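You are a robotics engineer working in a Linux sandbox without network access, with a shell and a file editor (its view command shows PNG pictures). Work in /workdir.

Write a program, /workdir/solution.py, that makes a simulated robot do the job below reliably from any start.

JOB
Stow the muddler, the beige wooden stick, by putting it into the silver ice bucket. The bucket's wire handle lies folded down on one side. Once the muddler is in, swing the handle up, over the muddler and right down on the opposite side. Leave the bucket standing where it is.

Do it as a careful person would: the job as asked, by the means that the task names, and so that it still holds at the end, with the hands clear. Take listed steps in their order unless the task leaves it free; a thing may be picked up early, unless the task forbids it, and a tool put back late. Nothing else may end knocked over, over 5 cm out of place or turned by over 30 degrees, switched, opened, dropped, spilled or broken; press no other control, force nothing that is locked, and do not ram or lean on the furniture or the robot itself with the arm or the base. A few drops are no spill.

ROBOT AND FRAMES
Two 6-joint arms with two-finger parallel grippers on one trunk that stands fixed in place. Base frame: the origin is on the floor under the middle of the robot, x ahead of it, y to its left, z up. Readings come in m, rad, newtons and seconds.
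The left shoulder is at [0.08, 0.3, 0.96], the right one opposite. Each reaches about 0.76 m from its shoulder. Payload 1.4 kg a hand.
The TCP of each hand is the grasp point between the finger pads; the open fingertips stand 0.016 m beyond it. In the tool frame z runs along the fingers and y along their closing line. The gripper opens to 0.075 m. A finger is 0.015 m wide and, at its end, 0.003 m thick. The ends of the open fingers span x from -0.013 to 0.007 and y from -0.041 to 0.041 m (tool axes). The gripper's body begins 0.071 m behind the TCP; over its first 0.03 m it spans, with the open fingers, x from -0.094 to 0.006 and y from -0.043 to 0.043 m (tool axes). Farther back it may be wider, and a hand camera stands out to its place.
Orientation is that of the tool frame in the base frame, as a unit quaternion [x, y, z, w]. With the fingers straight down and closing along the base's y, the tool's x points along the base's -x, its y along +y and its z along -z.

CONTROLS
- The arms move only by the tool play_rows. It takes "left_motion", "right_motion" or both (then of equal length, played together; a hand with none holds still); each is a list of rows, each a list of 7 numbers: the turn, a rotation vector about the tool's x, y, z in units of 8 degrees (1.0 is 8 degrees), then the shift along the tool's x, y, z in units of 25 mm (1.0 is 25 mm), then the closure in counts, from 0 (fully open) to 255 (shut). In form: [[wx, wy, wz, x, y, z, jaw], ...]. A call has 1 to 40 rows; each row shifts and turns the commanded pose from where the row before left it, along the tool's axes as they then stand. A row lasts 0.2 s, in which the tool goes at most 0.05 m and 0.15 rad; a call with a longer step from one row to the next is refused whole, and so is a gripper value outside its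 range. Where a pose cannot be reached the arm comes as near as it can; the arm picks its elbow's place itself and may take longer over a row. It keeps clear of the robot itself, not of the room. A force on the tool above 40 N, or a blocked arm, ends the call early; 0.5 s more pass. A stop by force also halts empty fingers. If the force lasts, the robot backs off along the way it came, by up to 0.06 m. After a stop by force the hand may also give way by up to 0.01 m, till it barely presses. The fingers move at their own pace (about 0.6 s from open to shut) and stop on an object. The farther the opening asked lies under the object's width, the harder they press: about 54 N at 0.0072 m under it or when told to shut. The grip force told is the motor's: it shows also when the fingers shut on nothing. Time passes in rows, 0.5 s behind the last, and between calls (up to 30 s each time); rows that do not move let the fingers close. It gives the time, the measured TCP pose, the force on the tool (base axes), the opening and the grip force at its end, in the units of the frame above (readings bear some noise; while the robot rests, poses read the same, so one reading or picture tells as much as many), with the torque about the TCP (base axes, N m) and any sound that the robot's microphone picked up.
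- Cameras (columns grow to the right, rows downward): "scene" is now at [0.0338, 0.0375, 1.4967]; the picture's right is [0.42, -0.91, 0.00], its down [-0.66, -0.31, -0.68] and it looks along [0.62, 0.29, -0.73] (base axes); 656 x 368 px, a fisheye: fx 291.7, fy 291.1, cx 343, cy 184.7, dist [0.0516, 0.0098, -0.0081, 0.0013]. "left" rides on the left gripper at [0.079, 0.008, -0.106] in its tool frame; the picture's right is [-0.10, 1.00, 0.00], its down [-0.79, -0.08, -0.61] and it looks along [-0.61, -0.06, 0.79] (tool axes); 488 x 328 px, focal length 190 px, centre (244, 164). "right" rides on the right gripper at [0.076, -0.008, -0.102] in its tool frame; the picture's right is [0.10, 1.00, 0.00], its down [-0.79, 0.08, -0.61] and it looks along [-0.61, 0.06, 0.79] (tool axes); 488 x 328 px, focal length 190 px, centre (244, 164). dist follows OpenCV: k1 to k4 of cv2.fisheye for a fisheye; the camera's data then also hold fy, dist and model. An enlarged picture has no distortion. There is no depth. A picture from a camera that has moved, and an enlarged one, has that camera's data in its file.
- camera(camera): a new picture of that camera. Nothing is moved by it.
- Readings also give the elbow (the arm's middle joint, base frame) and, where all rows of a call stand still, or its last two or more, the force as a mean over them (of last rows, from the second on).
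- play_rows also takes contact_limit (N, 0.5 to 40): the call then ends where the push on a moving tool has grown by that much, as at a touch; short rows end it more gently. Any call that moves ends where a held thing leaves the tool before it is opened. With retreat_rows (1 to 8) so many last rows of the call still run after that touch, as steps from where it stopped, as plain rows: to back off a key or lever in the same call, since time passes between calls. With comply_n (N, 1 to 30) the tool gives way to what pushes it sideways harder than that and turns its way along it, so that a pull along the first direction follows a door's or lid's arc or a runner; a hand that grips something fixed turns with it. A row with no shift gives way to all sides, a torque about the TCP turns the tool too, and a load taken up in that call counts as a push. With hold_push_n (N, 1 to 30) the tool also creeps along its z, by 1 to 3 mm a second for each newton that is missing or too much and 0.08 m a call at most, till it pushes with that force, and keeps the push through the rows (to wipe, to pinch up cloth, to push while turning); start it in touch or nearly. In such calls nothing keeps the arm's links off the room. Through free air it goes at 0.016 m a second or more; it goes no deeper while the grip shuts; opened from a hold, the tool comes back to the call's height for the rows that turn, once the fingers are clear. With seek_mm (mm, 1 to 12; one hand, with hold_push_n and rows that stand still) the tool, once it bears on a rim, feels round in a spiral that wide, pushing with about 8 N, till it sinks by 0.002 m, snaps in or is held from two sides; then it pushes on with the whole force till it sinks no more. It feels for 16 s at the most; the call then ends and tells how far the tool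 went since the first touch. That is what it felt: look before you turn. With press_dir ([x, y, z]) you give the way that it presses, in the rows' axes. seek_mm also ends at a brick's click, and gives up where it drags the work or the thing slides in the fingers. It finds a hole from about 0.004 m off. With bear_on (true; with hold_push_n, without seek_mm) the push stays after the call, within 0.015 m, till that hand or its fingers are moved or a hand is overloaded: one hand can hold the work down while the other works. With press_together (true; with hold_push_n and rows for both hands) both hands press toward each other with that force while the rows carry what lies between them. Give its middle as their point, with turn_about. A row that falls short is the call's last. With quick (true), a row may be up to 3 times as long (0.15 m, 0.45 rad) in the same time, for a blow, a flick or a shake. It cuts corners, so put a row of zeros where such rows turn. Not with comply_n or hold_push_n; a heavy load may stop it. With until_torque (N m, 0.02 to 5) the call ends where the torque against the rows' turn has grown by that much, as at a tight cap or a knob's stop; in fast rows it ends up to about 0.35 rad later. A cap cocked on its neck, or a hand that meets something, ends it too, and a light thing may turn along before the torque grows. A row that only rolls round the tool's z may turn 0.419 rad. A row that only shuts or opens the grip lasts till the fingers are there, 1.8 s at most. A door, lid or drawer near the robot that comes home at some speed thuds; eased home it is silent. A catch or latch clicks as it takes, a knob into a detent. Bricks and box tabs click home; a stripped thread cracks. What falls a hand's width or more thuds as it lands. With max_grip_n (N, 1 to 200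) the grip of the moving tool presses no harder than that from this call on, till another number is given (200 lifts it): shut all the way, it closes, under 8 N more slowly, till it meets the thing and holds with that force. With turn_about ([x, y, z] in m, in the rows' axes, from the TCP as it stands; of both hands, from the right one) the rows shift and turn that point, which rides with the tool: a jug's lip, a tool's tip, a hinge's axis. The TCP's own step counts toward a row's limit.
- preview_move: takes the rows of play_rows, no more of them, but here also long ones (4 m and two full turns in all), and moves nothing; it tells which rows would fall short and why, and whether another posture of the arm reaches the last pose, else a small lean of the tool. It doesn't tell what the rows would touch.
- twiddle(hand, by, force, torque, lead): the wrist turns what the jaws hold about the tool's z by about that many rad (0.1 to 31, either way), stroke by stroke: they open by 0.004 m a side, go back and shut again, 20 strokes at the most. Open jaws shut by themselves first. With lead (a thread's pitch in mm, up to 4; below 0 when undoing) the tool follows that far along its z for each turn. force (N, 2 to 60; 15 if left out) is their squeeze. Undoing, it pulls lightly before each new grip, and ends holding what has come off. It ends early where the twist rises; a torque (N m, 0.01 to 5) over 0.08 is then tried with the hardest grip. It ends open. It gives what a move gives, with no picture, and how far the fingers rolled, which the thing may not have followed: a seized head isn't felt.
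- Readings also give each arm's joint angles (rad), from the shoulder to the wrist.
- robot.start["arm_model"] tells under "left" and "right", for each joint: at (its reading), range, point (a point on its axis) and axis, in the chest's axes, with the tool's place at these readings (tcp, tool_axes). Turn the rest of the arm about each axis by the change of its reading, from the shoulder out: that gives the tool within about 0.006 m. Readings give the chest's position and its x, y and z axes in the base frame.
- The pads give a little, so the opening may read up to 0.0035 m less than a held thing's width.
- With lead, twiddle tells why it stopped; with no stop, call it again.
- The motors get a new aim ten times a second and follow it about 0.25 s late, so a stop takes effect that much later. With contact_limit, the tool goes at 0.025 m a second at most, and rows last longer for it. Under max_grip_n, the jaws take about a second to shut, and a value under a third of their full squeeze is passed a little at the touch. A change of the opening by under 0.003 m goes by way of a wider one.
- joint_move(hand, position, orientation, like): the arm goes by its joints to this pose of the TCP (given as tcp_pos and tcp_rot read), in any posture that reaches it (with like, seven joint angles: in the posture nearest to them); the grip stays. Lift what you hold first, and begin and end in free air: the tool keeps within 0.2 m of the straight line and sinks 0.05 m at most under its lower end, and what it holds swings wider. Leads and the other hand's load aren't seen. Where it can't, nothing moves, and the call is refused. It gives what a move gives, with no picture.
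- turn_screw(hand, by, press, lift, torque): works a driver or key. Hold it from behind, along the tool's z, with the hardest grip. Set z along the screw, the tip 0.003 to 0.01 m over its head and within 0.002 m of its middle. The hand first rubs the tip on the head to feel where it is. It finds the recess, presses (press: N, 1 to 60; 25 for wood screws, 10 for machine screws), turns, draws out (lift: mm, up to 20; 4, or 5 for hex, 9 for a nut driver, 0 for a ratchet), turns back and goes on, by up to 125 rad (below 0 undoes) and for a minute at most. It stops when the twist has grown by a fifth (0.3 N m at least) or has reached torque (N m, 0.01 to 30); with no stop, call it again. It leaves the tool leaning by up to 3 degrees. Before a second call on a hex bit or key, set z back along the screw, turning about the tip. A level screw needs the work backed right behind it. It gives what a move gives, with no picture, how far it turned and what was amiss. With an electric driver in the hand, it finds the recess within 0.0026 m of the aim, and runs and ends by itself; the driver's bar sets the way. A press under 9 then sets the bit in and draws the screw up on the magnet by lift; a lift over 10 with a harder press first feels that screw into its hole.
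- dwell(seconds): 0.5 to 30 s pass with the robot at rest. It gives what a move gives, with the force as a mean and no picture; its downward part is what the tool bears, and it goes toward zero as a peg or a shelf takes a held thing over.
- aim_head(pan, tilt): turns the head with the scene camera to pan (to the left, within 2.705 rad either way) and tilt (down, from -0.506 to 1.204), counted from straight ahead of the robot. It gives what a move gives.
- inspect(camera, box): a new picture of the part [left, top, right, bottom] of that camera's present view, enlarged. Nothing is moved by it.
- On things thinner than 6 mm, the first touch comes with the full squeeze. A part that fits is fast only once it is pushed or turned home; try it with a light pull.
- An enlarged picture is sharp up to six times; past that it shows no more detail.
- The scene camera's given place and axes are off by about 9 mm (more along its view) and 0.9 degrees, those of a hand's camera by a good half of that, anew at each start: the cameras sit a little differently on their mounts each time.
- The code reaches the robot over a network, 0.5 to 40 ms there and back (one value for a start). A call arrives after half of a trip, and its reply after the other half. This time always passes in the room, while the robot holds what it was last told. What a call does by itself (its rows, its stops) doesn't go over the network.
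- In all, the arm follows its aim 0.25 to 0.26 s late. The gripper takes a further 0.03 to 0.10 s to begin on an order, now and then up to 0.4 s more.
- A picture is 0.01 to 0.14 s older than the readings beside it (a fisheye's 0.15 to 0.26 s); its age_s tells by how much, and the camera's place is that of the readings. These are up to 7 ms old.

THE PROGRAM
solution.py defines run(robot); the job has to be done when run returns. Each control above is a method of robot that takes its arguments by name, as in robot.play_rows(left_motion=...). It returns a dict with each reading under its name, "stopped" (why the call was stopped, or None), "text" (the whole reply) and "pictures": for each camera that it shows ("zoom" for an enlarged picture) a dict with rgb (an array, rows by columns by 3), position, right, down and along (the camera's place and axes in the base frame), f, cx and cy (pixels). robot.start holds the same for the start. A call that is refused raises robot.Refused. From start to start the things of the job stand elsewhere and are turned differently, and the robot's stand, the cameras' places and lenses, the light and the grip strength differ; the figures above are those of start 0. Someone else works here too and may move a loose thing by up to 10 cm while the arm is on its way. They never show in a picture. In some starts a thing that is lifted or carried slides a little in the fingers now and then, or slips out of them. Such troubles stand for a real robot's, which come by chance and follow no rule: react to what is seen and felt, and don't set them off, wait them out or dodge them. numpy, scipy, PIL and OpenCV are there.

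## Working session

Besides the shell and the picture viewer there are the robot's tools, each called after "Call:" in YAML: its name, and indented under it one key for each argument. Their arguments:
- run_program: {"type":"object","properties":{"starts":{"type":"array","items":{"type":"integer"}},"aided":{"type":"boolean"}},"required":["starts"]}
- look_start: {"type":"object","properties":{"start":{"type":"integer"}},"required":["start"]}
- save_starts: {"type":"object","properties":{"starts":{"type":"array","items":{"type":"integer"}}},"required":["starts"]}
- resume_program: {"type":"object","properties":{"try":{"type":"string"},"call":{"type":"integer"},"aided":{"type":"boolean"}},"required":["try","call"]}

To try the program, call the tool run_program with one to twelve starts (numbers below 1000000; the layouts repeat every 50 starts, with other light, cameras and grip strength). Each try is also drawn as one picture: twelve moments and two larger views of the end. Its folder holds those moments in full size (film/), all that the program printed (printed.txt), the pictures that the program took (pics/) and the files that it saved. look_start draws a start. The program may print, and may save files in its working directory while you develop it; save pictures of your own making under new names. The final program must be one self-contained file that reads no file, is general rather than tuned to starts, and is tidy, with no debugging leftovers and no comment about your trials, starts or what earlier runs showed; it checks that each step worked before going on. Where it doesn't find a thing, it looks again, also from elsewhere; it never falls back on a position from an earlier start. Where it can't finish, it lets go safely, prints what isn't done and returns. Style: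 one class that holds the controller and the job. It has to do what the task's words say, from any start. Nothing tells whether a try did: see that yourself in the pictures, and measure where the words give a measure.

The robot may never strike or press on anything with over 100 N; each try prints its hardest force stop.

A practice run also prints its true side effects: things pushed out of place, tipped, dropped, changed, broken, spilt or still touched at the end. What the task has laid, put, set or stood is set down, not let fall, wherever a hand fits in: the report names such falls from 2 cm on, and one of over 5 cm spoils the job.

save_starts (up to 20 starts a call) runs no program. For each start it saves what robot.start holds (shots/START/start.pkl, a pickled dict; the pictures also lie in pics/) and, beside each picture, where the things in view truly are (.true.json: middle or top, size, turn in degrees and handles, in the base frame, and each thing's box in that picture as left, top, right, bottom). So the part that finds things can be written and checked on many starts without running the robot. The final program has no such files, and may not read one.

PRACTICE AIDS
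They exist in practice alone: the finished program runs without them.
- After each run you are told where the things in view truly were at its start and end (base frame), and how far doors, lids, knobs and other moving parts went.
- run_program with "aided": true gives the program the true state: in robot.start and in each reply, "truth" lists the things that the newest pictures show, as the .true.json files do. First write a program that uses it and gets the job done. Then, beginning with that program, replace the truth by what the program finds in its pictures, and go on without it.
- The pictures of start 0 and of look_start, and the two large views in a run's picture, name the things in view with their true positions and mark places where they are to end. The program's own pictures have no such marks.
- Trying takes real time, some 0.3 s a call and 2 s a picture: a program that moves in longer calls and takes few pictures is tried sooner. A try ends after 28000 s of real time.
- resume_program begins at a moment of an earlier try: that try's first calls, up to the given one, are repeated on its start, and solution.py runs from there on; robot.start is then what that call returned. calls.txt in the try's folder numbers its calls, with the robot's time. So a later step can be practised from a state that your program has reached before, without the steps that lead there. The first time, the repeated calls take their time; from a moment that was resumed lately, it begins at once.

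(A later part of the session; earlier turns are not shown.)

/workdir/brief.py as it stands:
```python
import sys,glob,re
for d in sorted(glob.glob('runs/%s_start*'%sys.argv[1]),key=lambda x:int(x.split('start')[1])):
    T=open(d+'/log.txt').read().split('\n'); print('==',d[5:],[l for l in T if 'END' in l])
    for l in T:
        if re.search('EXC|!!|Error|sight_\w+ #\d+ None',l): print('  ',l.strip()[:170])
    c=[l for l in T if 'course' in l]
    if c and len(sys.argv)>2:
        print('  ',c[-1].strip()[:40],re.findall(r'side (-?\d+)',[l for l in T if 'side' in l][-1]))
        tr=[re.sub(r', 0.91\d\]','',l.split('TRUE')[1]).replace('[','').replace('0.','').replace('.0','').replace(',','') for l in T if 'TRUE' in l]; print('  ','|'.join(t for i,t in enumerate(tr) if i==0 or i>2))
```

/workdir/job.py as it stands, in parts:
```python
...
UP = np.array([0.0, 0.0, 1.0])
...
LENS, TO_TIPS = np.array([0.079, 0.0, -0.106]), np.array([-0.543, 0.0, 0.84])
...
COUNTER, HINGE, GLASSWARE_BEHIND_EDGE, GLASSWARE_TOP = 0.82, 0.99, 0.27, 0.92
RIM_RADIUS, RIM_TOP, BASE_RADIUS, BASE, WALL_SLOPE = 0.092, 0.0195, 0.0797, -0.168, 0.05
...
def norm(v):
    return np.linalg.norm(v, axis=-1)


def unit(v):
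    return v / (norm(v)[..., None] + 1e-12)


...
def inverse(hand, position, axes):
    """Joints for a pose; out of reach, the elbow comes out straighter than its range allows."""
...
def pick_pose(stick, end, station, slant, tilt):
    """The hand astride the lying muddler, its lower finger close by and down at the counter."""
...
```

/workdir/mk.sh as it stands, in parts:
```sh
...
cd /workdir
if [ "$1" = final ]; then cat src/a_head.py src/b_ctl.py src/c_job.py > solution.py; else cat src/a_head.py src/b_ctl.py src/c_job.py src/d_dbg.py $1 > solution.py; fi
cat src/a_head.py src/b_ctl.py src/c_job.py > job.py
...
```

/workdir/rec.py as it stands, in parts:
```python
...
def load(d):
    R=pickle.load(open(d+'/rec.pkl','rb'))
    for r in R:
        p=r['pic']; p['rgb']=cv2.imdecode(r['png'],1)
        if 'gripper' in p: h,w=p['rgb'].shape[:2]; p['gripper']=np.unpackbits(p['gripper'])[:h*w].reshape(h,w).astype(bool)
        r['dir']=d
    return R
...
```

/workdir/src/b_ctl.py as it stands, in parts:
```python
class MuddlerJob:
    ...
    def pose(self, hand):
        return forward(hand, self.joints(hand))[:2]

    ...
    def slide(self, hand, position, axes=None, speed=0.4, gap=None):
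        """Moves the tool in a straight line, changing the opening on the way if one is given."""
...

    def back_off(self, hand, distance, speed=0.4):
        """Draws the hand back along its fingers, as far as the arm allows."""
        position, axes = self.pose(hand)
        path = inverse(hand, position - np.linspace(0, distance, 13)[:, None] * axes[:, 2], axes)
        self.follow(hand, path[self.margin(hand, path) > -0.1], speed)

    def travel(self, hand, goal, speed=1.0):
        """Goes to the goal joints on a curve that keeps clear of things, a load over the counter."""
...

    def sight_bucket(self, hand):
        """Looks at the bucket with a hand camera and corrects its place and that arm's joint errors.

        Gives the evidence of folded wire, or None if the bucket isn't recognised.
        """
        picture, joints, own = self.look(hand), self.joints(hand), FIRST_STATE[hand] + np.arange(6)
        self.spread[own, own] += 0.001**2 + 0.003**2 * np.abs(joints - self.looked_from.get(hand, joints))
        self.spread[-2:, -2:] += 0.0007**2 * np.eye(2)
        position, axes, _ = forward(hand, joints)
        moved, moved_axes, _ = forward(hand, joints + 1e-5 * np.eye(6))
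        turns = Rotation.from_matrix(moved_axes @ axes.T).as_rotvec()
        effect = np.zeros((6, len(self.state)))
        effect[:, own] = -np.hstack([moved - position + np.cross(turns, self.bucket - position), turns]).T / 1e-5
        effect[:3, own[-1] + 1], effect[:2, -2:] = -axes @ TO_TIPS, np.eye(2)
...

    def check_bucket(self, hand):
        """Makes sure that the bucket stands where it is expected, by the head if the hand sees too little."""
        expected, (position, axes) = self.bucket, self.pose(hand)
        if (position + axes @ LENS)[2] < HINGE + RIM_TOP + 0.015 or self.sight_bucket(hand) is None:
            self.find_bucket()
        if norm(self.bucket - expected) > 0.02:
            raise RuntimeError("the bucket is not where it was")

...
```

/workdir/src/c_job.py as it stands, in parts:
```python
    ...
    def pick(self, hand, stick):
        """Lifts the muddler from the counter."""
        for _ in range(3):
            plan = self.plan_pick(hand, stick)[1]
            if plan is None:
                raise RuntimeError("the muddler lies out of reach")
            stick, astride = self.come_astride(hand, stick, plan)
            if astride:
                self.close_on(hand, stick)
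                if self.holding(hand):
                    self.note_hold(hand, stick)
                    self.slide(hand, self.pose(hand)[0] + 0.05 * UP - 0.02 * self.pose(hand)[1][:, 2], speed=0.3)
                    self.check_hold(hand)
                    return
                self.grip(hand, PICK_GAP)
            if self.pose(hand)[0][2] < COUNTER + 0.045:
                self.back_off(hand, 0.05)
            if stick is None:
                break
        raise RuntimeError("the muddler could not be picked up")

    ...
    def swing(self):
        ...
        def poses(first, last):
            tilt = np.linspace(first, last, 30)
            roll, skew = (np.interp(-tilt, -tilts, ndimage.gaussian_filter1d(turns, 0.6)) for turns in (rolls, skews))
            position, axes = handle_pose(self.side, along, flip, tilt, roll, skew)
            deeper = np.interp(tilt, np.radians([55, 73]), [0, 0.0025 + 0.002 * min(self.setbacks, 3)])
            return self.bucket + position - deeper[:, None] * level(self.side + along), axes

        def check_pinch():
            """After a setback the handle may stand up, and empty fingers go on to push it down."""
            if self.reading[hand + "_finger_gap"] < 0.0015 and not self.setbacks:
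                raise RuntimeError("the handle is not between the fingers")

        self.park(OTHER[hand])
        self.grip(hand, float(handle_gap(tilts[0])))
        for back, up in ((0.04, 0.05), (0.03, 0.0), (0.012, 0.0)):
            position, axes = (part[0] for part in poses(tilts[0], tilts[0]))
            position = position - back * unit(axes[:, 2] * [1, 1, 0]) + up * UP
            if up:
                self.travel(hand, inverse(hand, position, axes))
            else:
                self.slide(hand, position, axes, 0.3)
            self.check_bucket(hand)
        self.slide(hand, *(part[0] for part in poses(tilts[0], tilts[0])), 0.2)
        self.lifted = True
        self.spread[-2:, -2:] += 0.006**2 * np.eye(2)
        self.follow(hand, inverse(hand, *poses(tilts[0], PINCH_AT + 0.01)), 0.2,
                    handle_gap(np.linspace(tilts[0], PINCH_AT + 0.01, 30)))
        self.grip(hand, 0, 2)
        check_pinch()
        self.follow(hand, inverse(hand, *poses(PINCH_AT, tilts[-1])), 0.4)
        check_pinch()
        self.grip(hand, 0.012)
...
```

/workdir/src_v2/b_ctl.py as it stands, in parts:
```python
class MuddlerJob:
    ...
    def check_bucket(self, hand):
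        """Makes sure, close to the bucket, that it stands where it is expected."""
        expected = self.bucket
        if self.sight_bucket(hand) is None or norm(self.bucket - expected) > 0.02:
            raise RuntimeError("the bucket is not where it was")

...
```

```bash
cd /workdir && for r in 030 029 028 027 026 023 022 021 020; do python3 -W ignore brief.py $r 1 2>/dev/null | cut -c1-260 | grep -v "sight_\|!!" ; done | head -150
```

```text
== 030_start2 [' END t 250.2 calls 103']
   course 2.6 left 15.0 -1 -68.0 [  40   40 ['80']
    495 022 168 0 93| 495 022 168 0 93| 495 022 168 0 93| 495 021 169 0 56| 493 014 171 0 -67.7| 492 013 171 0 -93
== 030_start15 [' END t 276.0 calls 116']
   EXC stow RuntimeError('the muddler could not be picked up') 938
   course 3.8 left 15.0 -1 -68.0 [  30   30 ['85']
    607 146 175 0 93| 607 146 175 0 93| 607 146 175 0 93| 607 146 174 0 65| 607 147 171 0 -66.1| 607 147 171 0 -93
== 030_start21 [' END t 318.0 calls 122']
   EXC stow RuntimeError('a move of the right arm failed: the muddler slipped out of the fingers') 617
   EXC stow RuntimeError('the right arm cannot reach') 662
   course 3.5 left -15.0 1 -68.0 [  30   30 ['-106']
    563 196 -14 0 93| 563 196 -14 0 93| 563 196 -14 0 93| 564 197 -13 0 52.4| 566 202 -18 0 -65.7| 566 203 -18 0 -93
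== 030_start25 [' END t 296.5 calls 115']
   course 5.0 left -30.0 1 -68.0 [ 30  30   ['-102']
    639 148 -14 0 93| 639 148 -14 0 93| 639 148 -14 0 93| 642 152 -14 0 57.9| 641 158 -11 0 -66.1| 641 156 -10 0 -93
== 030_start29 [' END t 480.8 calls 196']
   EXC fold_over RuntimeError('the handle is not between the fingers') 1157
   EXC fold_over RuntimeError('a move of the right arm failed: stopped in row 19 (right hand): the held thing left the tool; the commanded pose is now the measured one') 617
   EXC draw_back RuntimeError('a move of the right arm failed: stopped in row 9 (right hand): the held thing left the tool; the commanded pose is now the measured one') 617
   course 3.0 right -15.0 1 -68.0 [  30   3 ['-91']
    593 101 11 0 93| 593 101 11 0 93| 593 101 11 0 93| 593 101 11 0 93| 593 101 11 0 93| 593 101 11 0 93| 593 101 11 0 93| 593 101 11 0 93| 593 101 11 0 93| 58 094 2 0 93| 58 094 2 0 93| 58 094 2 0 93| 58 094 2 0 93| 58 094 2 0 93| 581 105 924] 0 8 74.7| 576 0
== 030_start31 [' END t 290.9 calls 113']
   EXC stow RuntimeError('the right arm cannot reach') 662
   course 14.8 right -45.0 1 -68.0 [-10 -10 ['-25']
    652 087 62 0 93| 652 087 62 0 93| 652 087 62 0 93| 645 095 61 0 66.5| 646 096 65 0 -69.1| 647 095 66 0 -93
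== 029_start13 []
   EXC fold_over RuntimeError('a move of the right arm failed: stopped in row 19 (right hand): the held thing left the tool; the commanded pose is now the measured one') 617
   course 12.0 right -45.0 1 -68.0 [ 20  20 ['-20']
    615 057 -110 0 93| 615 057 -109 0 93| 615 057 -109 0 93| 617 057 -110 0 54.5| 617 057 -110 0 -68| 618 056 -110 0 -93| 618 056 -110 0 -93| 618 056 -110 0 -93| 618 056 -110 0 -93| 618 056 -110 0 -93| 618 056 -110 0 -93| 614 06 -111 0 -67.5| 612 063 -112 0 -9
== 029_start17 []
   EXC fold_over RuntimeError('a move of the left arm failed: stopped in row 5 (left hand): the held thing left the tool; the commanded pose is now the measured one') 617
   EXC fold_over RuntimeError('a move of the left arm failed: stopped in row 7 (left hand): the held thing left the tool; the commanded pose is now the measured one') 617
   EXC fold_over RuntimeError('a move of the left arm failed: stopped in row 40 (left hand): the held thing left the tool; the commanded pose is now the measured one') 617
   raise RuntimeError(f"a move of the {hand} arm failed: {trouble}")
   RuntimeError: a move of the left arm failed: stopped in row 40 (left hand): the held thing left the tool; the commanded pose is now the measured one
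   course 18.7 left 60.0 -1 -60.0 [10 10 20 ['8']
    617 126 -79 0 93| 617 126 -79 0 93| 617 126 -79 0 93| 62 127 -79 0 53.7| 621 127 -78 0 -69.9| 622 127 -78 0 -93| 622 127 -78 0 -93| 622 127 -78 0 -93| 622 127 -78 0 -93| 622 127 -78 0 -93| 622 127 -78 0 -93| 618 122 -81 0 -93| 616 119 -82 0 -93| 616 119 -8
== 028_start13 []
   EXC fold_over RuntimeError('the handle is not between the fingers') 1145
   EXC fold_over RuntimeError('the handle does not lie on the other side') 1226
   EXC fold_over RuntimeError('the handle does not lie on the other side') 1226
   raise RuntimeError("the handle does not lie on the other side")
   RuntimeError: the handle does not lie on the other side
   course 12.1 right -45.0 1 -68.0 [ 20  20 []
    615 057 -110 0 93| 615 057 -110 0 93| 615 057 -110 0 93| 618 056 -110 0 53.6| 619 056 -110 0 -69.2| 619 056 -110 0 -93| 619 056 -110 0 -93| 619 056 -110 0 -93| 619 056 -110 0 -93| 619 056 -110 0 -93| 619 056 -110 0 -93| 619 056 -110 0 -93| 619 056 -110 0 -
== 028_start17 []
   EXC fold_over RuntimeError('a move of the left arm failed: stopped in row 5 (left hand): the held thing left the tool; the commanded pose is now the measured one') 614
   EXC fold_over RuntimeError('the handle does not lie on the other side') 1226
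   EXC fold_over RuntimeError('a move of the left arm failed: stopped in row 9 (left hand): the held thing left the tool; the commanded pose is now the measured one') 614
   raise RuntimeError(f"a move of the {hand} arm failed: {trouble}")
   RuntimeError: a move of the left arm failed: stopped in row 9 (left hand): the held thing left the tool; the commanded pose is now the measured one
   course 21.5 left 60.0 -1 -60.0 [ 0  0 10 ['5']
    617 126 -79 0 93| 617 126 -79 0 93| 617 126 -79 0 93| 62 127 -79 0 53| 624 126 -79 0 -69.7| 625 127 -79 0 -93| 625 127 -79 0 -93| 625 127 -79 0 -93| 625 127 -79 0 -93| 625 127 -79 0 -93| 625 127 -79 0 -93| 622 124 -79 0 -93| 621 121 -80 0 -93| 621 121 -80 
== 028_start39 []
   EXC fold_over RuntimeError('the handle is not between the fingers') 1145
   EXC fold_over RuntimeError('the handle does not lie on the other side') 1226
   EXC fold_over RuntimeError('a move of the left arm failed: stopped in row 6 (left hand): the held thing left the tool; the commanded pose is now the measured one') 614
   raise RuntimeError(f"a move of the {hand} arm failed: {trouble}")
   RuntimeError: a move of the left arm failed: stopped in row 6 (left hand): the held thing left the tool; the commanded pose is now the measured one
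   course 18.4 left 60.0 -1 -60.0 [20 20 30 ['4']
    555 083 -90 0 93| 555 083 -90 0 93| 555 083 -90 0 93| 557 083 -90 0 53.1| 557 083 -90 0 -67.7| 557 083 -90 0 -93| 557 083 -90 0 -93| 557 083 -90 0 -93| 557 083 -90 0 -93| 557 083 -90 0 -93| 557 083 -90 0 -93| 554 087 -89 0 -93| 551 09 -87 0 -93| 551 09 -87
== 027_start13 []
   EXC fold_over RuntimeError('the bucket is not where it was') 799
   EXC fold_over RuntimeError('the bucket is not where it was') 799
   EXC fold_over RuntimeError('the bucket is not where it was') 799
   raise RuntimeError("the bucket is not where it was")
   RuntimeError: the bucket is not where it was
   course 12.2 right -45.0 1 -68.0 [ 20  20 ['-18']
    615 057 -110 0 93| 615 057 -110 0 93| 615 057 -110 0 93| 619 056 -110 0 53.3| 62 056 -111 0 -66.2| 621 055 -111 0 -93| 621 055 -111 0 -93| 621 055 -111 0 -93| 621 055 -111 0 -93| 621 055 -111 0 -93| 621 055 -111 0 -93| 621 055 -111 0 -93| 621 055 -111 0 -9
== 027_start17 []
   EXC fold_over RuntimeError('the bucket is not where it was') 799
   EXC fold_over RuntimeError('the bucket is not where it was') 799
   EXC fold_over RuntimeError('the bucket is not where it was') 799
   raise RuntimeError("the bucket is not where it was")
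   RuntimeError: the bucket is not where it was
   course 18.2 left 60.0 -1 -60.0 [20 20 30 ['15']
    617 126 -79 0 93| 617 126 -79 0 93| 617 126 -79 0 93| 619 127 -79 0 52.5| 62 126 -78 0 -72.1| 62 126 -78 0 -93| 62 126 -78 0 -93| 62 126 -78 0 -93| 62 126 -78 0 -93| 62 126 -78 0 -93| 62 126 -78 0 -93| 62 126 -78 0 -93| 62 126 -78 0 -93| 62 126 -78 0 -93| 
== 027_start39 []
   EXC fold_over RuntimeError('the bucket is not where it was') 799
   EXC fold_over RuntimeError('the bucket is not where it was') 799
   EXC fold_over RuntimeError('the bucket is not where it was') 799
   raise RuntimeError("the bucket is not where it was")
   RuntimeError: the bucket is not where it was
   course 18.0 right -60.0 1 -60.0 [20 20 2 ['0']
    555 083 -90 0 93| 555 083 -90 0 93| 555 083 -90 0 93| 556 083 -90 0 53.6| 557 083 -90 0 -68.5| 557 083 -90 0 -93| 557 083 -90 0 -93| 557 083 -90 0 -93| 557 083 -90 0 -93| 557 083 -90 0 -93| 557 083 -90 0 -93| 557 083 -90 0 -93| 557 083 -90 0 -93| 557 083 -
== 026_start12 []
   raise RuntimeError("the handle is out of reach")
   RuntimeError: the handle is out of reach
   course 2.0 left 0.0 1 -68.0 [  40   40   ['-26']
    613 081 -100 0 93| 613 081 -100 0 93| 613 081 -100 0 93| 62 08 -100 0 54.9| 62 08 -100 0 -41.1| 62 08 -100 0 -93
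== 023_start13 []
== 023_start25 []
== 022_start13 []
== 022_start25 []
== 022_start31 []
== 021_start4 [' END t 282.4 calls 113']
   EXC stow RuntimeError('the muddler could not be picked up') 898
   course 1.8 left 0.0 1 -68.0 [  40   40   ['180']
    57 088 -90 0 93| 57 088 -90 0 93| 57 088 -90 0 93| 572 088 -90 0 51.9| 573 089 -91 0 -69.6| 574 089 -91 0 -93
== 021_start12 [' END t 279.8 calls 107']
   course 2.0 left 0.0 1 -68.0 [  40   40   ['169']
    613 081 -100 0 93| 613 081 -100 0 93| 613 081 -100 0 93| 615 081 -100 0 53.1| 615 081 -100 0 -69.7| 616 081 -100 0 -93
== 021_start13 [' END t 254.1 calls 114']
   EXC stow RuntimeError('the muddler could not be picked up') 898
   EXC stow RuntimeError('the muddler lies out of reach') 875
   EXC stow RuntimeError('the muddler lies out of reach') 875
   EXC stow RuntimeError('the muddler lies out of reach') 875
   EXC stow RuntimeError('the muddler lies out of reach') 875
   EXC stow RuntimeError('the muddler lies out of reach') 875
   EXC stow RuntimeError('the muddler lies out of reach') 875
   EXC stow RuntimeError('the muddler lies out of reach') 875
   EXC stow RuntimeError('the muddler lies out of reach') 875
   EXC stow RuntimeError('the muddler lies out of reach') 875
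   raise RuntimeError("the muddler lies out of reach")
   RuntimeError: the muddler lies out of reach
== 021_start14 [' END t 389.6 calls 135']
   course 2.3 left 15.0 -1 -68.0 [  30   30 ['105']
    615 03 -165 0 93| 615 03 -165 0 93| 615 03 -165 0 93| 618 021 -163 0 55| 616 021 -165 0 -63.6| 616 019 -165 0 -93
== 020_start4 [' END t 233.7 calls 104']
   course 1.8 left 0.0 1 -68.0 [  40   40   ['180']
    57 088 -90 0 93| 57 088 -90 0 93| 57 088 -90 0 93| 578 088 -90 0 54.3| 578 088 -90 0 -69.2| 579 088 -90 0 -93
== 020_start8 [' END t 275.2 calls 112']
   course 1.8 left 0.0 1 -68.0 [  40   40   ['-168']
    606 161 -80 0 93| 606 161 -80 0 93| 606 161 -80 0 93| 61 162 -80 0 54.8| 612 162 -79 0 -63.8| 612 162 -79 0 -93
== 020_start9 [' END t 242.4 calls 109']
   course 2.5 right 0.0 1 -68.0 [  40   40  ['-134']
    584 076 -44 0 93| 584 076 -44 0 93| 584 076 -44 0 93| 584 077 -45 0 53.5| 586 079 -45 0 -69.9| 586 079 -45 0 -93
== 020_start10 [' END t 270.9 calls 133']
   EXC stow RuntimeError('the muddler could not be picked up') 893
   course 2.8 left -15.0 1 -68.0 [  40   40 ['-136']
    581 099 -44 0 93| 581 099 -44 0 93| 581 099 -44 0 93| 588 103 -45 0 54.6| 588 104 -44 0 -65.9| 588 104 -44 0 -93
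== 020_start11 [' END t 281.9 calls 123']
   EXC stow RuntimeError('the muddler slipped out of the fingers') 602
   EXC draw_back RuntimeError('the left arm did not get there: stopped in row 3 (right hand): the held thing left the tool; the commanded pose is now the measured one') 604
   course 2.0 left 0.0 1 -68.0 [  40   40   ['175']
    588 141 -96 0 93| 588 141 -96 0 93| 588 141 -96 0 93| 593 141 -96 0 53.2| 593 141 -96 0 -71.2| 594 141 -96 0 -93
== 020_start12 [' END t 261.8 calls 115']
   EXC stow RuntimeError('the muddler could not be picked up') 893
   course 2.0 left 0.0 1 -68.0 [  40   40   ['169']
    613 081 -100 0 93| 613 081 -100 0 93| 613 081 -100 0 93| 623 081 -101 0 55.9| 623 081 -101 0 -67.8| 624 08 -101 0 -93
```

```bash
cd /workdir && awk '/> swing/{f=1} f' runs/030_start15/log.txt | cut -c1-250 | tail -32; ls runs/030_start15/pics | tail -12; cat ov.py | head -40
```

```text
       TRUE [0.607, 0.146, 0.915] 175.0 0 93.0
     . follow right #87 [ 0.44 -0.43  1.  ] err [-0.3  0.7  4.4] F [-2.4, 1.1, -0.9] gap 0.0478
     - grip #88 None ('left', (0.06,), 0.06, 0.1, 'F', [3.8, 1.0, 1.1]) 0.0s
       TRUE [0.607, 0.146, 0.915] 175.0 0 93.0
     . follow left #90 [0.571 0.273 1.047] err [1.3 1.9 1.3] F [-0.8, 0.1, 0.5] gap 0.06
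     - sight_bucket #91 arr(180,) ('B [0.6116 0.1457] true ([0.607, 0.146, 0.915], 85.0, 0, 93.0) side 85 bias (array([ 0.5,  0. , -0.6,  0.4, -0.7,  1.7]), np.float64(3.1))', [0.88]) 0.2s
       TRUE [0.607, 0.146, 0.915] 175.0 0 93.0
     . follow left #93 [0.577 0.264 0.997] err [-1.6  0.3 -3.3] F [-2.9, -0.4, 0.6] gap 0.06
     - sight_bucket #94 None ('B [0.6116 0.1457] true ([0.607, 0.146, 0.915], 85.0, 0, 93.0) side 85 bias (array([ 0.5,  0. , -0.6,  0.4, -0.7,  1.7]), np.float64(3.1))', [0.51, 0.57, 0.32]) 1.4s
     - find_bucket #97 arr(180,) ('B [0.6116 0.1457] true ([0.607, 0.146, 0.915], 85.0, 0, 93.0) side 85 bias ', [0.75]) 0.7s
       TRUE [0.607, 0.146, 0.915] 175.0 0 93.0
     . follow left #99 [0.587 0.25  0.997] err [-0.8  0.  -0.4] F [-6.9, -1.7, -0.7] gap 0.06
     - sight_bucket #100 arr(180,) ('B [0.6234 0.1552] true ([0.607, 0.146, 0.915], 85.0, 0, 93.0) side 85 bias (array([ 0.2, -0.2, -0.6,  0.2, -0.5,  2.2]), np.float64(3.2))', [0.47, 0.7]) 0.3s
       TRUE [0.607, 0.146, 0.915] 175.0 0 93.0
     . follow left #102 [0.606 0.25  0.997] err [-0.6 -0.7  1.4] F [-11.2, -2.9, -1.9] gap 0.06
       TRUE [0.607, 0.146, 0.915] 174.0 0 60.5
     . follow left #105 [0.599 0.228 1.055] err [ 1.9  2.  -6.8] F [2.9, 0.8, -0.6] gap 0.0146
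     - grip #106 None ('left', (0, 2), 0.0041, 5.7, 'F', [-1.0, -0.5, 0.4]) 0.0s
       TRUE [0.607, 0.147, 0.915] 171.0 0 -66.1
     . follow left #108 [0.585 0.068 1.026] err [-5.6 -6.8  8.3] F [-6.0, -0.3, -1.0] gap 0.0059
     - grip #109 None ('left', (0.012,), 0.0117, 0.2, 'F', [-3.1, 0.8, 0.5]) 0.0s
       TRUE [0.607, 0.147, 0.915] 171.0 0 -93.0
     . follow left #111 [0.571 0.092 1.044] err [ 3.7  2.7 -3.8] F [6.5, -0.2, 1.0] gap 0.0117
   < swing #111   3.8s
   > draw_back () call 111 t 266.0
     . follow left #112 [0.44 0.43 1.  ] err [-1.4  1.3 -0.8] F [3.6, 0.3, 1.4] gap 0.0117
     . follow right #113 [ 0.44 -0.43  1.  ] err [0.3 1.4 5.2] F [-0.9, 0.0, -0.2] gap 0.0478
   < draw_back #113   1.7s
   - find_bucket #116 arr(180,) ('B [0.6234 0.1552] true ([0.607, 0.147, 0.915], 81.0, 0, -93.0) side 85 bias ', [0.79]) 0.5s
   - handle_at #116 True  2.2s
 < fold_over #116   6.7s
 END t 276.0 calls 116
125_left.json
125_left.png
129_left.json
129_left.png
132_left.json
132_left.png
136_left.json
136_left.png
140_scene.json
140_scene.png
141_zoom.json
141_zoom.png
from rec import *
import json
def overlay(d,pic,call,side,tilt=93,zoom=4,box=(150,40,340,200)):
    hand=pic.split('_')[1]; R=load(d); r=[r for r in R if r['n']<=call][-1]
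    st=r['state']; bias=st[:6] if hand=="left" else st[len(st)//2-1:][:6]
    j0=json.load(open(f'{d}/pics/000_{hand}.json')); S=pickle.load(open('shots/%d/start.pkl'%(int(d.split('start')[1])%50),'rb'))
    ax0=Rotation.from_quat(S[hand+'_tcp_rot']).as_matrix(); p0=np.array(S[hand+'_tcp_pos']); q=S['pictures'][hand]
    C=np.array([q[k] for k in ('right','down','along')])@ax0; off=(np.array(q['position'])-p0)@ax0
    j=json.load(open(f'{d}/pics/{pic}.json')); W=np.array([j[k] for k in ('right','down','along')]); ax=Rotation.from_matrix(W.T@C).as_matrix(); p=np.array(j['position'])-ax@off
    pos,axes,_=forward(hand,inverse(hand,p,ax)+bias)
    P=dict(j); P['position']=pos+axes@(off+r['lens'][hand]+(TO_TIPS*st[FIRST_STATE[hand]+6] if len(st)>14 else 0))
    for k,c in zip(('right','down','along'),C): P[k]=axes@c
    im=np.array(Image.open(f'{d}/pics/{pic}.png').convert('RGB'))[box[1]:box[3],box[0]:box[2]]; im=cv2.resize(im,None,fx=zoom,fy=zoom,interpolation=cv2.INTER_CUBIC)
    B=np.r_[st[-2:],HINGE]
    def put(pts,c,s=2):
        for u in (project(P,pts)-box[:2])*zoom:
            if np.all(np.abs(u)<3000): cv2.circle(im,tuple(u.astype(int)),s,c,-1)
    put(B+rim_outline(P['position']-B,120)[0],(255,0,0)); put(B+wall_outline(P['position']-B)[0],(0,255,0))
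    put(B+wire_points(np.radians(side),np.radians(tilt),degrees(-90,90,5))[0],(0,100,255))
    tips=carried(pos,axes,hand_points(0.06)[:4]); put(tips,(255,255,0),3)
    print('tips r,z',norm((tips-B)[:,:2]),(tips-B)[:,2],'eye',P['position']-B)
    return im
if __name__=='__main__':
    d='runs/'+sys.argv[1]; side=float(sys.argv[2])
    sheet([overlay(d,a.split(':')[0],int(a.split(':')[1]),side) for a in sys.argv[3:]],2,760)
```

```bash
cd /workdir && cat rec.py && cat > t.py <<'EOF'
from rec import *
import glob
for d in sorted(glob.glob('runs/0[23]*_start*')):
    try: R=load(d)
    except Exception as e: continue
    out=[]
    for r in R:
        if r['kind']!='bucket' or 'gripper' not in r['pic']: continue
        h=r['pic']['position'][2]-HINGE-RIM_TOP
        if h<0.075: out.append('#%d h%.0f s%.2f d%.0f'%(r['n'],h*1000,r['out'][2],1000*np.linalg.norm(r['out'][0][:3])))
    if out: print(d[5:],' | '.join(out)[:400])
EOF
python3 -W ignore t.py
```

```text
from job import *
import pickle,glob,sys
from PIL import Image,ImageDraw
np.set_printoptions(precision=4,suppress=True,linewidth=200)
def load(d):
    R=pickle.load(open(d+'/rec.pkl','rb'))
    for r in R:
        p=r['pic']; p['rgb']=cv2.imdecode(r['png'],1)
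        if 'gripper' in p: h,w=p['rgb'].shape[:2]; p['gripper']=np.unpackbits(p['gripper'])[:h*w].reshape(h,w).astype(bool)
        r['dir']=d
    return R
def draw(r,out=None):
    p=r['pic']; im=p['rgb'].copy(); out=out or r['out']
    def put(pts,c):
        for u in project(p,pts):
            if np.all(np.abs(u)<3000): cv2.circle(im,tuple(u.astype(int)),1,c,-1)
    if r['kind']=='stick':
        lab=wood_patches(p)[0]>0; e=lab&~ndimage.binary_erosion(lab); im[e]=(0,255,0)
        put(stick_points(r['args'][0]),(0,0,255)); put(stick_points(out[0]),(255,0,0))
    else:
        c=r['args'][0]+out[0][:3]; T=Rotation.from_rotvec(out[0][3:]).as_matrix(); eye=(p['position']-c)@T
        put(c+rim_outline(eye,60)[0]@T.T,(255,0,0)); put(c+wall_outline(eye)[0]@T.T,(0,255,0))
    if 'gripper' in p: g=p['gripper']; im[g&~ndimage.binary_erosion(g)]=(0,255,255)
    cv2.putText(im,'%s #%d %.2f'%(r['dir'].split('/')[-1],r['n'],out[-1]),(3,14),0,0.5,(255,0,255),1)
    return im
def sheet(ims,cols,w=488,name='o.png'):
    ims=[cv2.resize(i,(w,int(i.shape[0]*w/i.shape[1])),interpolation=cv2.INTER_AREA) for i in ims]; h=max(i.shape[0] for i in ims)
    W=np.zeros((h*((len(ims)+cols-1)//cols),w*cols,3),np.uint8)
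    for k,i in enumerate(ims): W[k//cols*h:k//cols*h+i.shape[0],k%cols*w:k%cols*w+w]=i
    Image.fromarray(W).save(name)
if __name__=='__main__':
    ims=[]
    for a in sys.argv[1:]:
        d,ns=a.split(':'); R=load('runs/'+d)
        for n in ns.split(','): ims.append(draw(max([r for r in R if r['n']==int(n)],key=lambda r:r['out'][-1])))
    sheet(ims,3)
020_start10 #91 h54 s0.92 d1 | #114 h53 s0.85 d2 | #117 h52 s0.85 d2
020_start11 #83 h47 s0.81 d1 | #105 h52 s0.74 d2 | #108 h54 s0.75 d1
020_start12 #74 h38 s0.89 d1 | #97 h58 s0.76 d2 | #100 h57 s0.76 d1
020_start4 #63 h49 s0.89 d1 | #85 h53 s0.88 d1 | #88 h52 s0.75 d1
020_start8 #72 h35 s0.86 d1 | #94 h55 s0.75 d3 | #97 h54 s0.79 d1
020_start9 #66 h47 s0.93 d1 | #89 h43 s0.81 d1 | #92 h42 s0.80 d1
021_start12 #65 h30 s0.81 d2 | #89 h56 s0.82 d2 | #92 h54 s0.73 d1
021_start14 #73 h44 s0.86 d2 | #116 h32 s0.72 d1 | #119 h31 s0.76 d0
021_start4 #72 h50 s0.86 d2 | #94 h54 s0.88 d2 | #97 h53 s0.76 d1
025_start4 #33 h53 s0.91 d1 | #36 h52 s0.74 d1
026_start12 #36 h54 s0.82 d2 | #39 h54 s0.80 d1
027_start13 #42 h55 s0.82 d2 | #45 h52 s0.74 d2 | #92 h41 s0.89 d7 | #95 h-8 s0.25 d1 | #95 h-8 s0.26 d3 | #95 h-8 s0.26 d3 | #123 h41 s0.92 d10 | #126 h-14 s0.32 d5 | #126 h-14 s0.35 d14 | #126 h-14 s0.35 d56 | #154 h44 s0.90 d11 | #157 h-10 s0.18 d4 | #157 h-10 s0.22 d3 | #157 h-10 s0.12 d86
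027_start17 #40 h66 s0.84 d2 | #43 h63 s0.83 d1 | #89 h44 s0.80 d3 | #92 h-8 s0.51 d1 | #92 h-8 s0.06 d72 | #92 h-8 s0.12 d98 | #118 h44 s0.85 d3 | #121 h-10 s0.18 d1 | #121 h-10 s0.26 d6 | #121 h-10 s0.09 d96 | #147 h43 s0.86 d3 | #150 h-7 s0.51 d1 | #150 h-7 s0.22 d8 | #150 h-7 s0.15 d97
027_start39 #41 h54 s0.91 d2 | #44 h53 s0.77 d1 | #68 h72 s0.99 d3 | #93 h46 s0.90 d2 | #96 h-4 s0.14 d1 | #96 h-4 s0.27 d56 | #96 h-4 s0.22 d81 | #105 h73 s0.98 d1 | #125 h48 s0.88 d2 | #128 h-6 s0.21 d1 | #128 h-6 s0.19 d55 | #128 h-6 s0.14 d48 | #137 h71 s0.95 d2 | #157 h49 s0.88 d2 | #160 h-5 s0.23 d1 | #160 h-5 s0.25 d36 | #160 h-5 s0.16 d109
028_start13 #42 h55 s0.85 d2 | #45 h53 s0.77 d1 | #92 h40 s0.87 d9 | #143 h41 s0.92 d8 | #204 h40 s0.92 d10
028_start17 #40 h65 s0.93 d2 | #43 h63 s0.86 d1 | #91 h41 s0.86 d4 | #141 h42 s0.88 d2 | #201 h34 s0.83 d6
028_start39 #41 h54 s0.89 d2 | #44 h54 s0.78 d1 | #68 h69 s0.93 d3 | #93 h45 s0.87 d2 | #126 h70 s0.77 d5 | #146 h44 s0.77 d2 | #189 h72 s0.93 d5 | #209 h43 s0.77 d6
029_start13 #42 h56 s0.88 d1 | #45 h55 s0.75 d3 | #45 h55 s0.81 d6 | #72 h74 s0.98 d3 | #92 h40 s0.77 d4 | #92 h40 s0.83 d5 | #145 h42 s0.86 d3
029_start17 #40 h65 s0.82 d3 | #40 h65 s0.86 d3 | #43 h63 s0.87 d1 | #89 h43 s0.83 d3 | #89 h43 s0.89 d3 | #140 h43 s0.89 d2 | #192 h39 s0.82 d4 | #192 h39 s0.81 d6
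030_start15 #72 h50 s0.86 d1 | #91 h61 s0.88 d5 | #94 h9 s0.51 d1 | #94 h9 s0.57 d28 | #94 h9 s0.32 d110 | #100 h11 s0.47 d1 | #100 h11 s0.70 d17
030_start2 #63 h67 s0.94 d1 | #85 h33 s0.87 d1 | #88 h35 s0.82 d1 | #88 h35 s0.80 d2
030_start21 #82 h50 s0.90 d1 | #104 h30 s0.80 d2 | #104 h30 s0.81 d5 | #107 h26 s0.74 d1 | #107 h26 s0.73 d9
030_start25 #73 h32 s0.74 d2 | #73 h32 s0.76 d2 | #95 h22 s0.71 d1 | #95 h22 s0.65 d7 | #98 h23 s0.68 d1 | #98 h23 s0.73 d3
030_start29 #61 h57 s0.93 d2 | #81 h61 s0.94 d6 | #89 h9 s0.61 d1 | #89 h9 s0.76 d16 | #127 h59 s0.94 d5 | #174 h72 s0.92 d3 | #177 h24 s0.81 d1 | #177 h24 s0.80 d2 | #180 h23 s0.82 d1 | #180 h23 s0.80 d3
030_start31 #64 h31 s0.90 d3 | #84 h33 s0.94 d1
```

```bash
cd /workdir && grep -n "deeper\|setbacks" src_v1/*.py src_v2/*.py | cut -c1-220; ls runs/020_start12; grep -n "deeper" runs/020_start12/*.py runs/025_start4/*.py runs/027_start13/*.py runs/028_start13/*.py 2>/dev/null | cut -c1-220
```

```text
src_v1/a_head.py:212:    deeper = np.interp(tilt, np.radians([55, 73]), [1, 0])[..., None]
src_v1/a_head.py:213:    wire = corner + deeper * (0.002 * z - 0.004 * x - corner)
src_v2/a_head.py:211:    deeper = np.interp(tilt, np.radians([55, 73]), [1, 0])[..., None]
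src_v2/a_head.py:212:    wire = corner + deeper * (0.002 * z - 0.004 * x - corner)
src_v2/b_ctl.py:23:        self.setbacks = 0
src_v2/c_job.py:18:        cost += self.random.uniform(0, 2 * self.setbacks, len(cost))
src_v2/c_job.py:357:        self.setbacks = 0
src_v2/c_job.py:360:                if self.setbacks:
src_v2/c_job.py:364:                self.setbacks += 1
src_v2/c_job.py:365:                if self.setbacks == tries:
calls.txt
film
film.png
log.txt
moves.pkl
pics
printed.txt
rec.pkl
solution.py
runs/020_start12/solution.py:212:    deeper = np.interp(tilt, np.radians([55, 73]), [1, 0])[..., None]
runs/020_start12/solution.py:213:    wire = corner + deeper * (0.002 * z - 0.004 * x - corner)
runs/025_start4/solution.py:213:    deeper = np.interp(tilt, np.radians([55, 73]), [1, 0])[..., None]
runs/025_start4/solution.py:214:    wire = corner + deeper * (0.002 * z - 0.004 * x - corner)
runs/027_start13/solution.py:213:    deeper = np.interp(tilt, np.radians([55, 73]), [1, 0])[..., None]
runs/027_start13/solution.py:214:    wire = corner + deeper * (0.002 * z - 0.004 * x - corner)
runs/028_start13/solution.py:213:    deeper = np.interp(tilt, np.radians([55, 73]), [1, 0])[..., None]
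runs/028_start13/solution.py:214:    wire = corner + deeper * (0.002 * z - 0.004 * x - corner)
```

```bash
cd /workdir && tail -28 runs/030_start29/log.txt | cut -c1-230; sed -n '136,146p' runs/030_start29/calls.txt | cut -c1-200; cat runs/030_start29/printed.txt
```

```text
       TRUE [0.58, 0.094, 0.915] 2.0 0 93.0
     . follow right #173 [ 0.538 -0.035  1.047] err [-0.9 -0.  -1.7] F [-2.4, -1.6, 0.5] gap 0.0597
     - sight_bucket #174 arr(180,) ('B [0.5808 0.0868] true ([0.58, 0.094, 0.915], -88.0, 0, 93.0) side -91 bias (array([-1.4,  0.2,  0.7,  1.3,  0.8,  0. ]), np.float64(1.5))', [0.92]) 0.2s
       TRUE [0.58, 0.094, 0.915] 2.0 0 93.0
     . follow right #176 [ 0.542 -0.026  0.997] err [1.4 0.  1.8] F [1.4, 0.1, 2.0] gap 0.0597
     - sight_bucket #177 arr(180,) ('B [0.5805 0.0867] true ([0.58, 0.094, 0.915], -88.0, 0, 93.0) side -91 bias (array([-1.4,  0.2,  0.6,  1.4,  0.8,  0.1]), np.float64(1.5))', [0.81, 0.8]) 0.3s
       TRUE [0.58, 0.094, 0.915] 2.0 0 93.0
     . follow right #179 [ 0.551 -0.01   0.997] err [ 0.5 -1.4  0.9] F [-9.7, -3.5, -2.3] gap 0.0597
     - sight_bucket #180 arr(180,) ('B [0.5804 0.0868] true ([0.58, 0.094, 0.915], -88.0, 0, 93.0) side -91 bias (array([-1.4,  0.2,  0.6,  1.4,  0.8,  0.1]), np.float64(1.4))', [0.82, 0.8]) 0.3s
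       TRUE [0.58, 0.094, 0.915] 2.0 0 93.0
     . follow right #182 [0.557 0.001 0.997] err [-0.1 -0.5  0.9] F [-5.8, -2.7, -1.1] gap 0.0597
       TRUE [0.581, 0.105, 0.924] 0.0 8 74.7
     . follow right #184 [0.548 0.015 1.056] err [  0.7  -4.2 -10.5] F [5.8, 0.1, 0.1] gap 0.0123
     - grip #185 None ('right', (0, 2), 0.0038, 6.2, 'F', [6.3, 1.3, 1.0]) 0.0s
       TRUE [0.576, 0.09, 0.915] -1.0 0 -62.1
     . follow right #188 [0.552 0.178 1.025] err [ 1.4 -1.9  6.4] F [-5.7, -5.8, -1.8] gap 0.0047
     - grip #189 None ('right', (0.012,), 0.0119, 0.5, 'F', [-2.6, -2.5, 0.1]) 0.0s
       TRUE [0.576, 0.094, 0.915] 0.0 0 -93.0
     . follow right #191 [0.533 0.156 1.041] err [0.  2.3 0.1] F [5.4, 4.7, 0.8] gap 0.0118
   < swing #191   1.9s
   > draw_back () call 191 t 469.0
     . follow left #192 [0.44 0.43 1.  ] err [ 0.1  1.8 -0.4] F [-2.9, 0.0, -0.5] gap 0.075
     . follow right #193 [ 0.44 -0.43  1.  ] err [ 0.5  3.9 -0.1] F [4.0, -0.2, 1.4] gap 0.0118
   < draw_back #193   1.7s
   - find_bucket #196 arr(180,) ('B [0.5804 0.0868] true ([0.576, 0.094, 0.915], -90.0, 0, -93.0) side -91 bias ', [0.9]) 0.4s
   - handle_at #196 True  2.1s
 < fold_over #196   12.9s
 END t 480.8 calls 196
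136 324.5 s camera
137 324.9 s inspect
138 326.8 s play_rows
139 326.8 s camera
140 335.4 s play_rows
141 339.9 s play_rows
142 341.0 s play_rows
143 343.4 s play_rows
144 344.5 s play_rows
145 355.4 s play_rows
146 356.5 s play_rows
Done: the muddler is in the bucket and the handle lies on the other side.
```

```bash
cd /workdir && awk '/> pick/{f=1} /> hand_over/{f=0} f' runs/030_start21/log.txt | grep -v plan_entry | cut -c1-220 | head -50; grep -l "left the tool" runs/*/log.txt | while read f; do echo $f $(grep -B2 "left the tool" $f | grep -m1 -B2 "!!" | cut -c1-110 | tr -s ' ' | tr '\n' '|'); done | cut -c1-330
```

```text
   > pick (right, ([ 0.666  -0.1134  0.833 ], [ 0.4568 -0.8895  0.    ])) call 28 t 78.7
     - plan_pick #28 (2.5288, (1, -0.0200, -1.2217, 0.5236))  0.0s
     - grip #29 None ('right', (0.048,), 0.048, 0.1, 'F', [4.0, -1.1, 1.2]) 0.0s
     . follow right #30 [ 0.627 -0.111  0.891] err [1.9 0.8 3.7] F [-3.2, -2.5, 0.0] gap 0.048
     - sight_lying #31 ([ 0.6682 -0.114   0.8282], [ 0.4781 -0.8783  0.    ]) ('true', ([0.661, -0.119, 0.834], 118.0, 0), [1.0, 0.77]) 0.2s
     . follow right #32 [ 0.639 -0.107  0.867] err [-0.4 -0.   0.2] F [-7.2, -1.6, 0.5] gap 0.048
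     - sight_lying #33 ([ 0.6682 -0.1156  0.8297], [ 0.4763 -0.8793 -0.    ]) ('true', ([0.661, -0.119, 0.834], 118.0, 0), [0.97, 0.61]) 0.2s
     . follow right #34 [ 0.651 -0.102  0.83 ] err [ 0.2  2.6 17.5] F [-10.1, -4.0, 4.6] gap 0.0479
     - sight_lying #35 ([ 0.6656 -0.1112  0.8305], [ 0.4805 -0.877  -0.    ]) ('true', ([0.661, -0.119, 0.834], 118.0, 0), [0.99, 0.5]) 0.3s
     . follow right #36 [ 0.653 -0.101  0.827] err [-1.   2.1 20.8] F [-11.9, -3.3, 6.2] gap 0.0479
     - grip #37 None ('right', (0, 5), 0.0177, 6.7, 'F', [0.1, 0.6, 2.8]) 0.0s
     - grip #38 None ('right', (0,), 0.0168, 57.4, 'F', [-1.7, -0.6, 3.9]) 0.0s
     !! 39 play_rows stopped in row 16 (right hand): the held thing left the tool; the commanded pose is now the measured one []
   EXC stow RuntimeError('a move of the right arm failed: the muddler slipped out of the fingers') 617
 > draw_back () call 39 t 105.2
   . follow left #40 [0.44 0.43 1.  ] err [-3.  -0.  -0.8] F [4.3, 1.9, 2.1] gap 0.075
   - grip #41 None ('right', (0.0122,), 0.012, 0.1, 'F', [-0.8, -0.2, 0.9]) 0.0s
   . follow right #42 [ 0.44 -0.43  1.  ] err [-0.4  1.1 -2.8] F [4.7, -0.5, 1.8] gap 0.012
 < draw_back #42   0.1s
 > stow () call 42 t 114.4
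   - find_muddler #45 ([ 0.6673 -0.1059  0.833 ], [ 0.56   -0.8285 -0.    ]) ('true', ([0.662, -0.111, 0.832], 125.0, 108), [0.62, 0.98]) 0.4s
   - plan_pick #45 (4.3600, (1, -0.0800, -0.8727, 0.4363))  0.0s
   - plan_pick #45 (2.3485, (1, -0.0400, -0.9599, 0.4363))  0.0s
   > pick (right, ([ 0.6673 -0.1059  0.833 ], [ 0.56   -0.8285 -0.    ])) call 45 t 115.4
     - plan_pick #45 (2.3816, (1, -0.0200, 1.3963, 0.4363))  0.0s
     - grip #46 None ('right', (0.048,), 0.0479, 0.0, 'F', [5.6, -2.0, 2.0]) 0.0s
     . follow right #47 [ 0.634 -0.105  0.891] err [1.6 0.3 2.4] F [-9.5, -5.1, -0.7] gap 0.0479
     - sight_lying #48 ([ 0.6667 -0.1004  0.829 ], [ 0.5777 -0.8162 -0.    ]) ('true', ([0.662, -0.111, 0.832], 125.0, 108), [1.0, 0.81]) 0.3s
     . follow right #49 [ 0.64  -0.094  0.867] err [1.8 0.1 3.9] F [-2.8, -1.7, 1.3] gap 0.0479
     - sight_lying #50 ([ 0.6669 -0.1     0.8305], [ 0.5779 -0.8161 -0.    ]) ('true', ([0.662, -0.111, 0.832], 125.0, 108), [0.99, 0.78]) 0.4s
     . follow right #51 [ 0.65  -0.087  0.831] err [-2.  -1.9 16.1] F [-15.5, -7.7, 4.6] gap 0.048
     - sight_lying #52 ([ 0.6691 -0.1024  0.8302], [ 0.5733 -0.8193  0.    ]) ('true', ([0.662, -0.111, 0.832], 125.0, 108), [0.97, 0.9]) 0.4s
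     . follow right #53 [ 0.654 -0.084  0.828] err [-5.3 -4.1 18.8] F [-8.7, -3.7, 5.5] gap 0.048
     - grip #54 None ('right', (0, 5), 0.0186, 6.6, 'F', [-5.9, -3.0, 3.6]) 0.0s
     - grip #55 None ('right', (0,), 0.0178, 57.2, 'F', [-6.9, -3.4, 2.2]) 0.0s
   EXC stow RuntimeError('the right arm cannot reach') 662
 > draw_back () call 55 t 140.0
   . follow left #56 [0.44 0.43 1.  ] err [-3.4 -1.4 -1.1] F [2.4, 0.6, 1.1] gap 0.075
 < draw_back #56   0.0s
 > stow () call 56 t 141.2
   - best_slant #56 0.2618  3.1s
runs/017_start0/log.txt . follow right #36 [ 0.563 -0.224 0.835] err [ 4. -0. 2.7] F [-2.8, -0.4, 0.8] gap 0.029| - grip #37 None ('right', (0,), 0.0176, 54.4, 'F', [-0.3, 0.2, 0.0]) 0.0s| !! 38 play_rows stopped in row 12 (right hand): the held thing left the tool; the commanded pose is now the|
runs/019_start2/log.txt . follow right #38 [ 0.566 -0.218 0.829] err [1.3 0.4 9.2] F [1.7, -0.6, 4.3] gap 0.0283| - grip #39 None ('right', (0,), 0.017, 57.4, 'F', [-0.7, -1.0, 4.5]) 0.0s| !! 40 play_rows stopped in row 14 (right hand): the held thing left the tool; the commanded pose is now t|
runs/020_start11/log.txt EXC stow RuntimeError('the muddler slipped out of the fingers') 602| > draw_back () call 39 t 97.7| !! 40 play_rows stopped in row 3 (right hand): the held thing left the tool; the commanded pose is now the |
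runs/024_start14/log.txt - grip #35 None ('right', (0,), 0.0179, 51.6, 'F', [-6.6, -3.0, -0.6]) 0.0s| REL shut moved [5. 0.] [-3. 6.4 15.2] tip -2.8 err [ 5.1 2.2 16. ] gap 0.0179| !! 37 play_rows stopped in row 18 (right hand): the held thing left the tool; the commanded pose is now the|
runs/028_start17/log.txt . follow left #107 [0.639 0.22 1.02 ] err [ 1.9 0.6 -1.5] F [5.2, 0.8, -0.1] gap 0.0148| - grip #108 None ('left', (0, 2), 0.0063, 2.8, 'F', [4.3, 1.0, 0.0]) 0.0s| !! 109 play_rows stopped in row 5 (left hand): the held thing left the tool; the commanded pose is now th|
runs/028_start39/log.txt . follow left #225 [0.588 0.165 1.02 ] err [-0.2 1.6 -1. ] F [3.8, 0.0, 0.1] gap 0.0152| - grip #226 None ('left', (0, 2), 0.0065, 2.6, 'F', [4.8, 1.3, 0.5]) 0.0s| !! 227 play_rows stopped in row 6 (left hand): the held thing left the tool; the commanded pose is now th|
runs/029_start13/log.txt . follow right #108 [ 0.629 -0.014 1.034] err [ 3.2 -5.9 -6.7] F [3.2, 0.8, -0.5] gap 0.012| - grip #109 None ('right', (0, 2), 0.0062, 5.6, 'F', [2.1, 0.2, -0.2]) 0.0s| !! 110 play_rows stopped in row 19 (right hand): the held thing left the tool; the commanded pose is now |
runs/029_start17/log.txt . follow left #105 [0.643 0.218 1.02 ] err [ 1. -0.3 -1.5] F [4.8, 0.2, -0.6] gap 0.0141| - grip #106 None ('left', (0, 2), 0.005, 2.3, 'F', [6.2, 0.9, -0.4]) 0.0s| !! 107 play_rows stopped in row 5 (left hand): the held thing left the tool; the commanded pose is now th|
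runs/030_start21/log.txt - grip #37 None ('right', (0, 5), 0.0177, 6.7, 'F', [0.1, 0.6, 2.8]) 0.0s| - grip #38 None ('right', (0,), 0.0168, 57.4, 'F', [-1.7, -0.6, 3.9]) 0.0s| !! 39 play_rows stopped in row 16 (right hand): the held thing left the tool; the commanded pose is now t|
runs/030_start29/log.txt TRUE [0.593, 0.101, 0.915] 11.0 0 93.0| . follow right #139 [ 0.58 -0.003 0.997] err [ 0.3 -0.4 -0.1] F [-6.0, -2.2, -0.2] gap 0.0599| !! 141 play_rows stopped in row 19 (right hand): the held thing left the tool; the commanded pose is now |
```

```bash
cd /workdir && cp -r src src_v3 && python3 - <<'EOF'
import re
def sub(f, a, b):
    s = open(f).read(); assert s.count(a) == 1, (f, a, s.count(a)); open(f, 'w').write(s.replace(a, b))
B, C = 'src/b_ctl.py', 'src/c_job.py'
sub(B, '''    def back_off(self, hand, distance, speed=0.4):
        """Draws the hand back along its fingers, as far as the arm allows."""
        position, axes = self.pose(hand)
        path = inverse(hand, position - np.linspace(0, distance, 13)[:, None] * axes[:, 2], axes)
''', '''    def back_off(self, hand, distance, speed=0.4, way=None):
        """Draws the hand back along its fingers, or another way, as far as the arm allows."""
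        position, axes = self.pose(hand)
        way = -axes[:, 2] if way is None else way
        path = inverse(hand, position + np.linspace(0, distance, 13)[:, None] * way, axes)
''')
sub(C, '''                    self.slide(hand, self.pose(hand)[0] + 0.05 * UP - 0.02 * self.pose(hand)[1][:, 2], speed=0.3)
''', '''                    self.back_off(hand, 0.05, 0.3, pick_pose(stick, *plan)[2])
''')
sub(B, '''        expected, (position, axes) = self.bucket, self.pose(hand)
        if (position + axes @ LENS)[2] < HINGE + RIM_TOP + 0.015 or self.sight_bucket(hand) is None:
''', '''        expected = self.bucket
        if self.lens_over_rim(hand, *self.pose(hand)) < 0.022 or self.sight_bucket(hand) is None:
''')
sub(B, '''    def check_bucket(self, hand):
        """Makes sure that the bucket stands where it is expected, by the head if the hand sees too little."""
''', '''    def lens_over_rim(self, hand, position, axes):
        return (position + axes @ (LENS + self.lens_shift[hand]))[2] - HINGE - RIM_TOP

    def check_bucket(self, hand):
        """Makes sure that the bucket stands where it is expected, by the head if the hand sees the rim edge-on."""
''')
sub(C, '''[0, 0.0025 + 0.002 * min(self.setbacks, 3)])''', '''[0, 0.0005 + 0.003 * (self.setbacks % 2)])''')
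sub(C, '''        for back, up in ((0.04, 0.05), (0.03, 0.0), (0.012, 0.0)):
            position, axes = (part[0] for part in poses(tilts[0], tilts[0]))
            position = position - back * unit(axes[:, 2] * [1, 1, 0]) + up * UP
            if up:
                self.travel(hand, inverse(hand, position, axes))
''', '''        rise = np.clip(0.033 - self.lens_over_rim(hand, *start()), 0, 0.05)
        for back, up in ((0.04, 0.05), (0.028, rise), (0.014, 0.0)):
            position, axes = start()
            position = position - back * unit(axes[:, 2] * [1, 1, 0]) + up * UP
            if back == 0.04:
                self.travel(hand, inverse(hand, position, axes))
''')
sub(C, '''        self.slide(hand, *(part[0] for part in poses(tilts[0], tilts[0])), 0.2)
''', '''        self.slide(hand, *start(), 0.2)
''')
sub(C, '''        def check_pinch():
''', '''        def start():
            return [part[0] for part in poses(tilts[0], tilts[0])]

        def check_pinch():
''')
EOF
./mk.sh && grep -n "sight_bucket" src/c_job.py
```

```text
184:            if self.sight_bucket(hand) is None:
192:        self.sight_bucket(hand)
194:        self.sight_bucket(hand)
230:            self.sight_bucket(hand)
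```

```bash
cd /workdir && python3 - <<'EOF'
def sub(f, a, b):
    s = open(f).read(); assert s.count(a) == 1, (f, a, s.count(a)); open(f, 'w').write(s.replace(a, b))
B, C = 'src/b_ctl.py', 'src/c_job.py'
sub(B, '''        if self.lens_over_rim(hand, *self.pose(hand)) < 0.022 or self.sight_bucket(hand) is None:
''', '''        if self.sight_bucket(hand) is None:
''')
sub(B, '''    def lens_over_rim(self, hand, position, axes):
        return (position + axes @ (LENS + self.lens_shift[hand]))[2] - HINGE - RIM_TOP

    def check_bucket(self, hand):
        """Makes sure that the bucket stands where it is expected, by the head if the hand sees the rim edge-on."""
''', '''    def check_bucket(self, hand):
        """Makes sure that the bucket stands where it is expected, by the head if the hand sees too little."""
''')
sub(B, '''    def sight_bucket(self, hand):
        """Looks at the bucket with a hand camera and corrects its place and that arm's joint errors.

        Gives the evidence of folded wire, or None if the bucket isn't recognised.
        """
''', '''    def lens_over_rim(self, hand, position, axes):
        return (position + axes @ (LENS + self.lens_shift[hand]))[2] - HINGE - RIM_TOP

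    def sight_bucket(self, hand):
        """Looks at the bucket with a hand camera and corrects its place and that arm's joint errors.

        Gives the evidence of folded wire, or None if the rim is seen edge-on or isn't recognised.
        """
        if self.lens_over_rim(hand, *self.pose(hand)) < 0.022:
            return None
''')
EOF
./mk.sh
```

```text
(no output)
```

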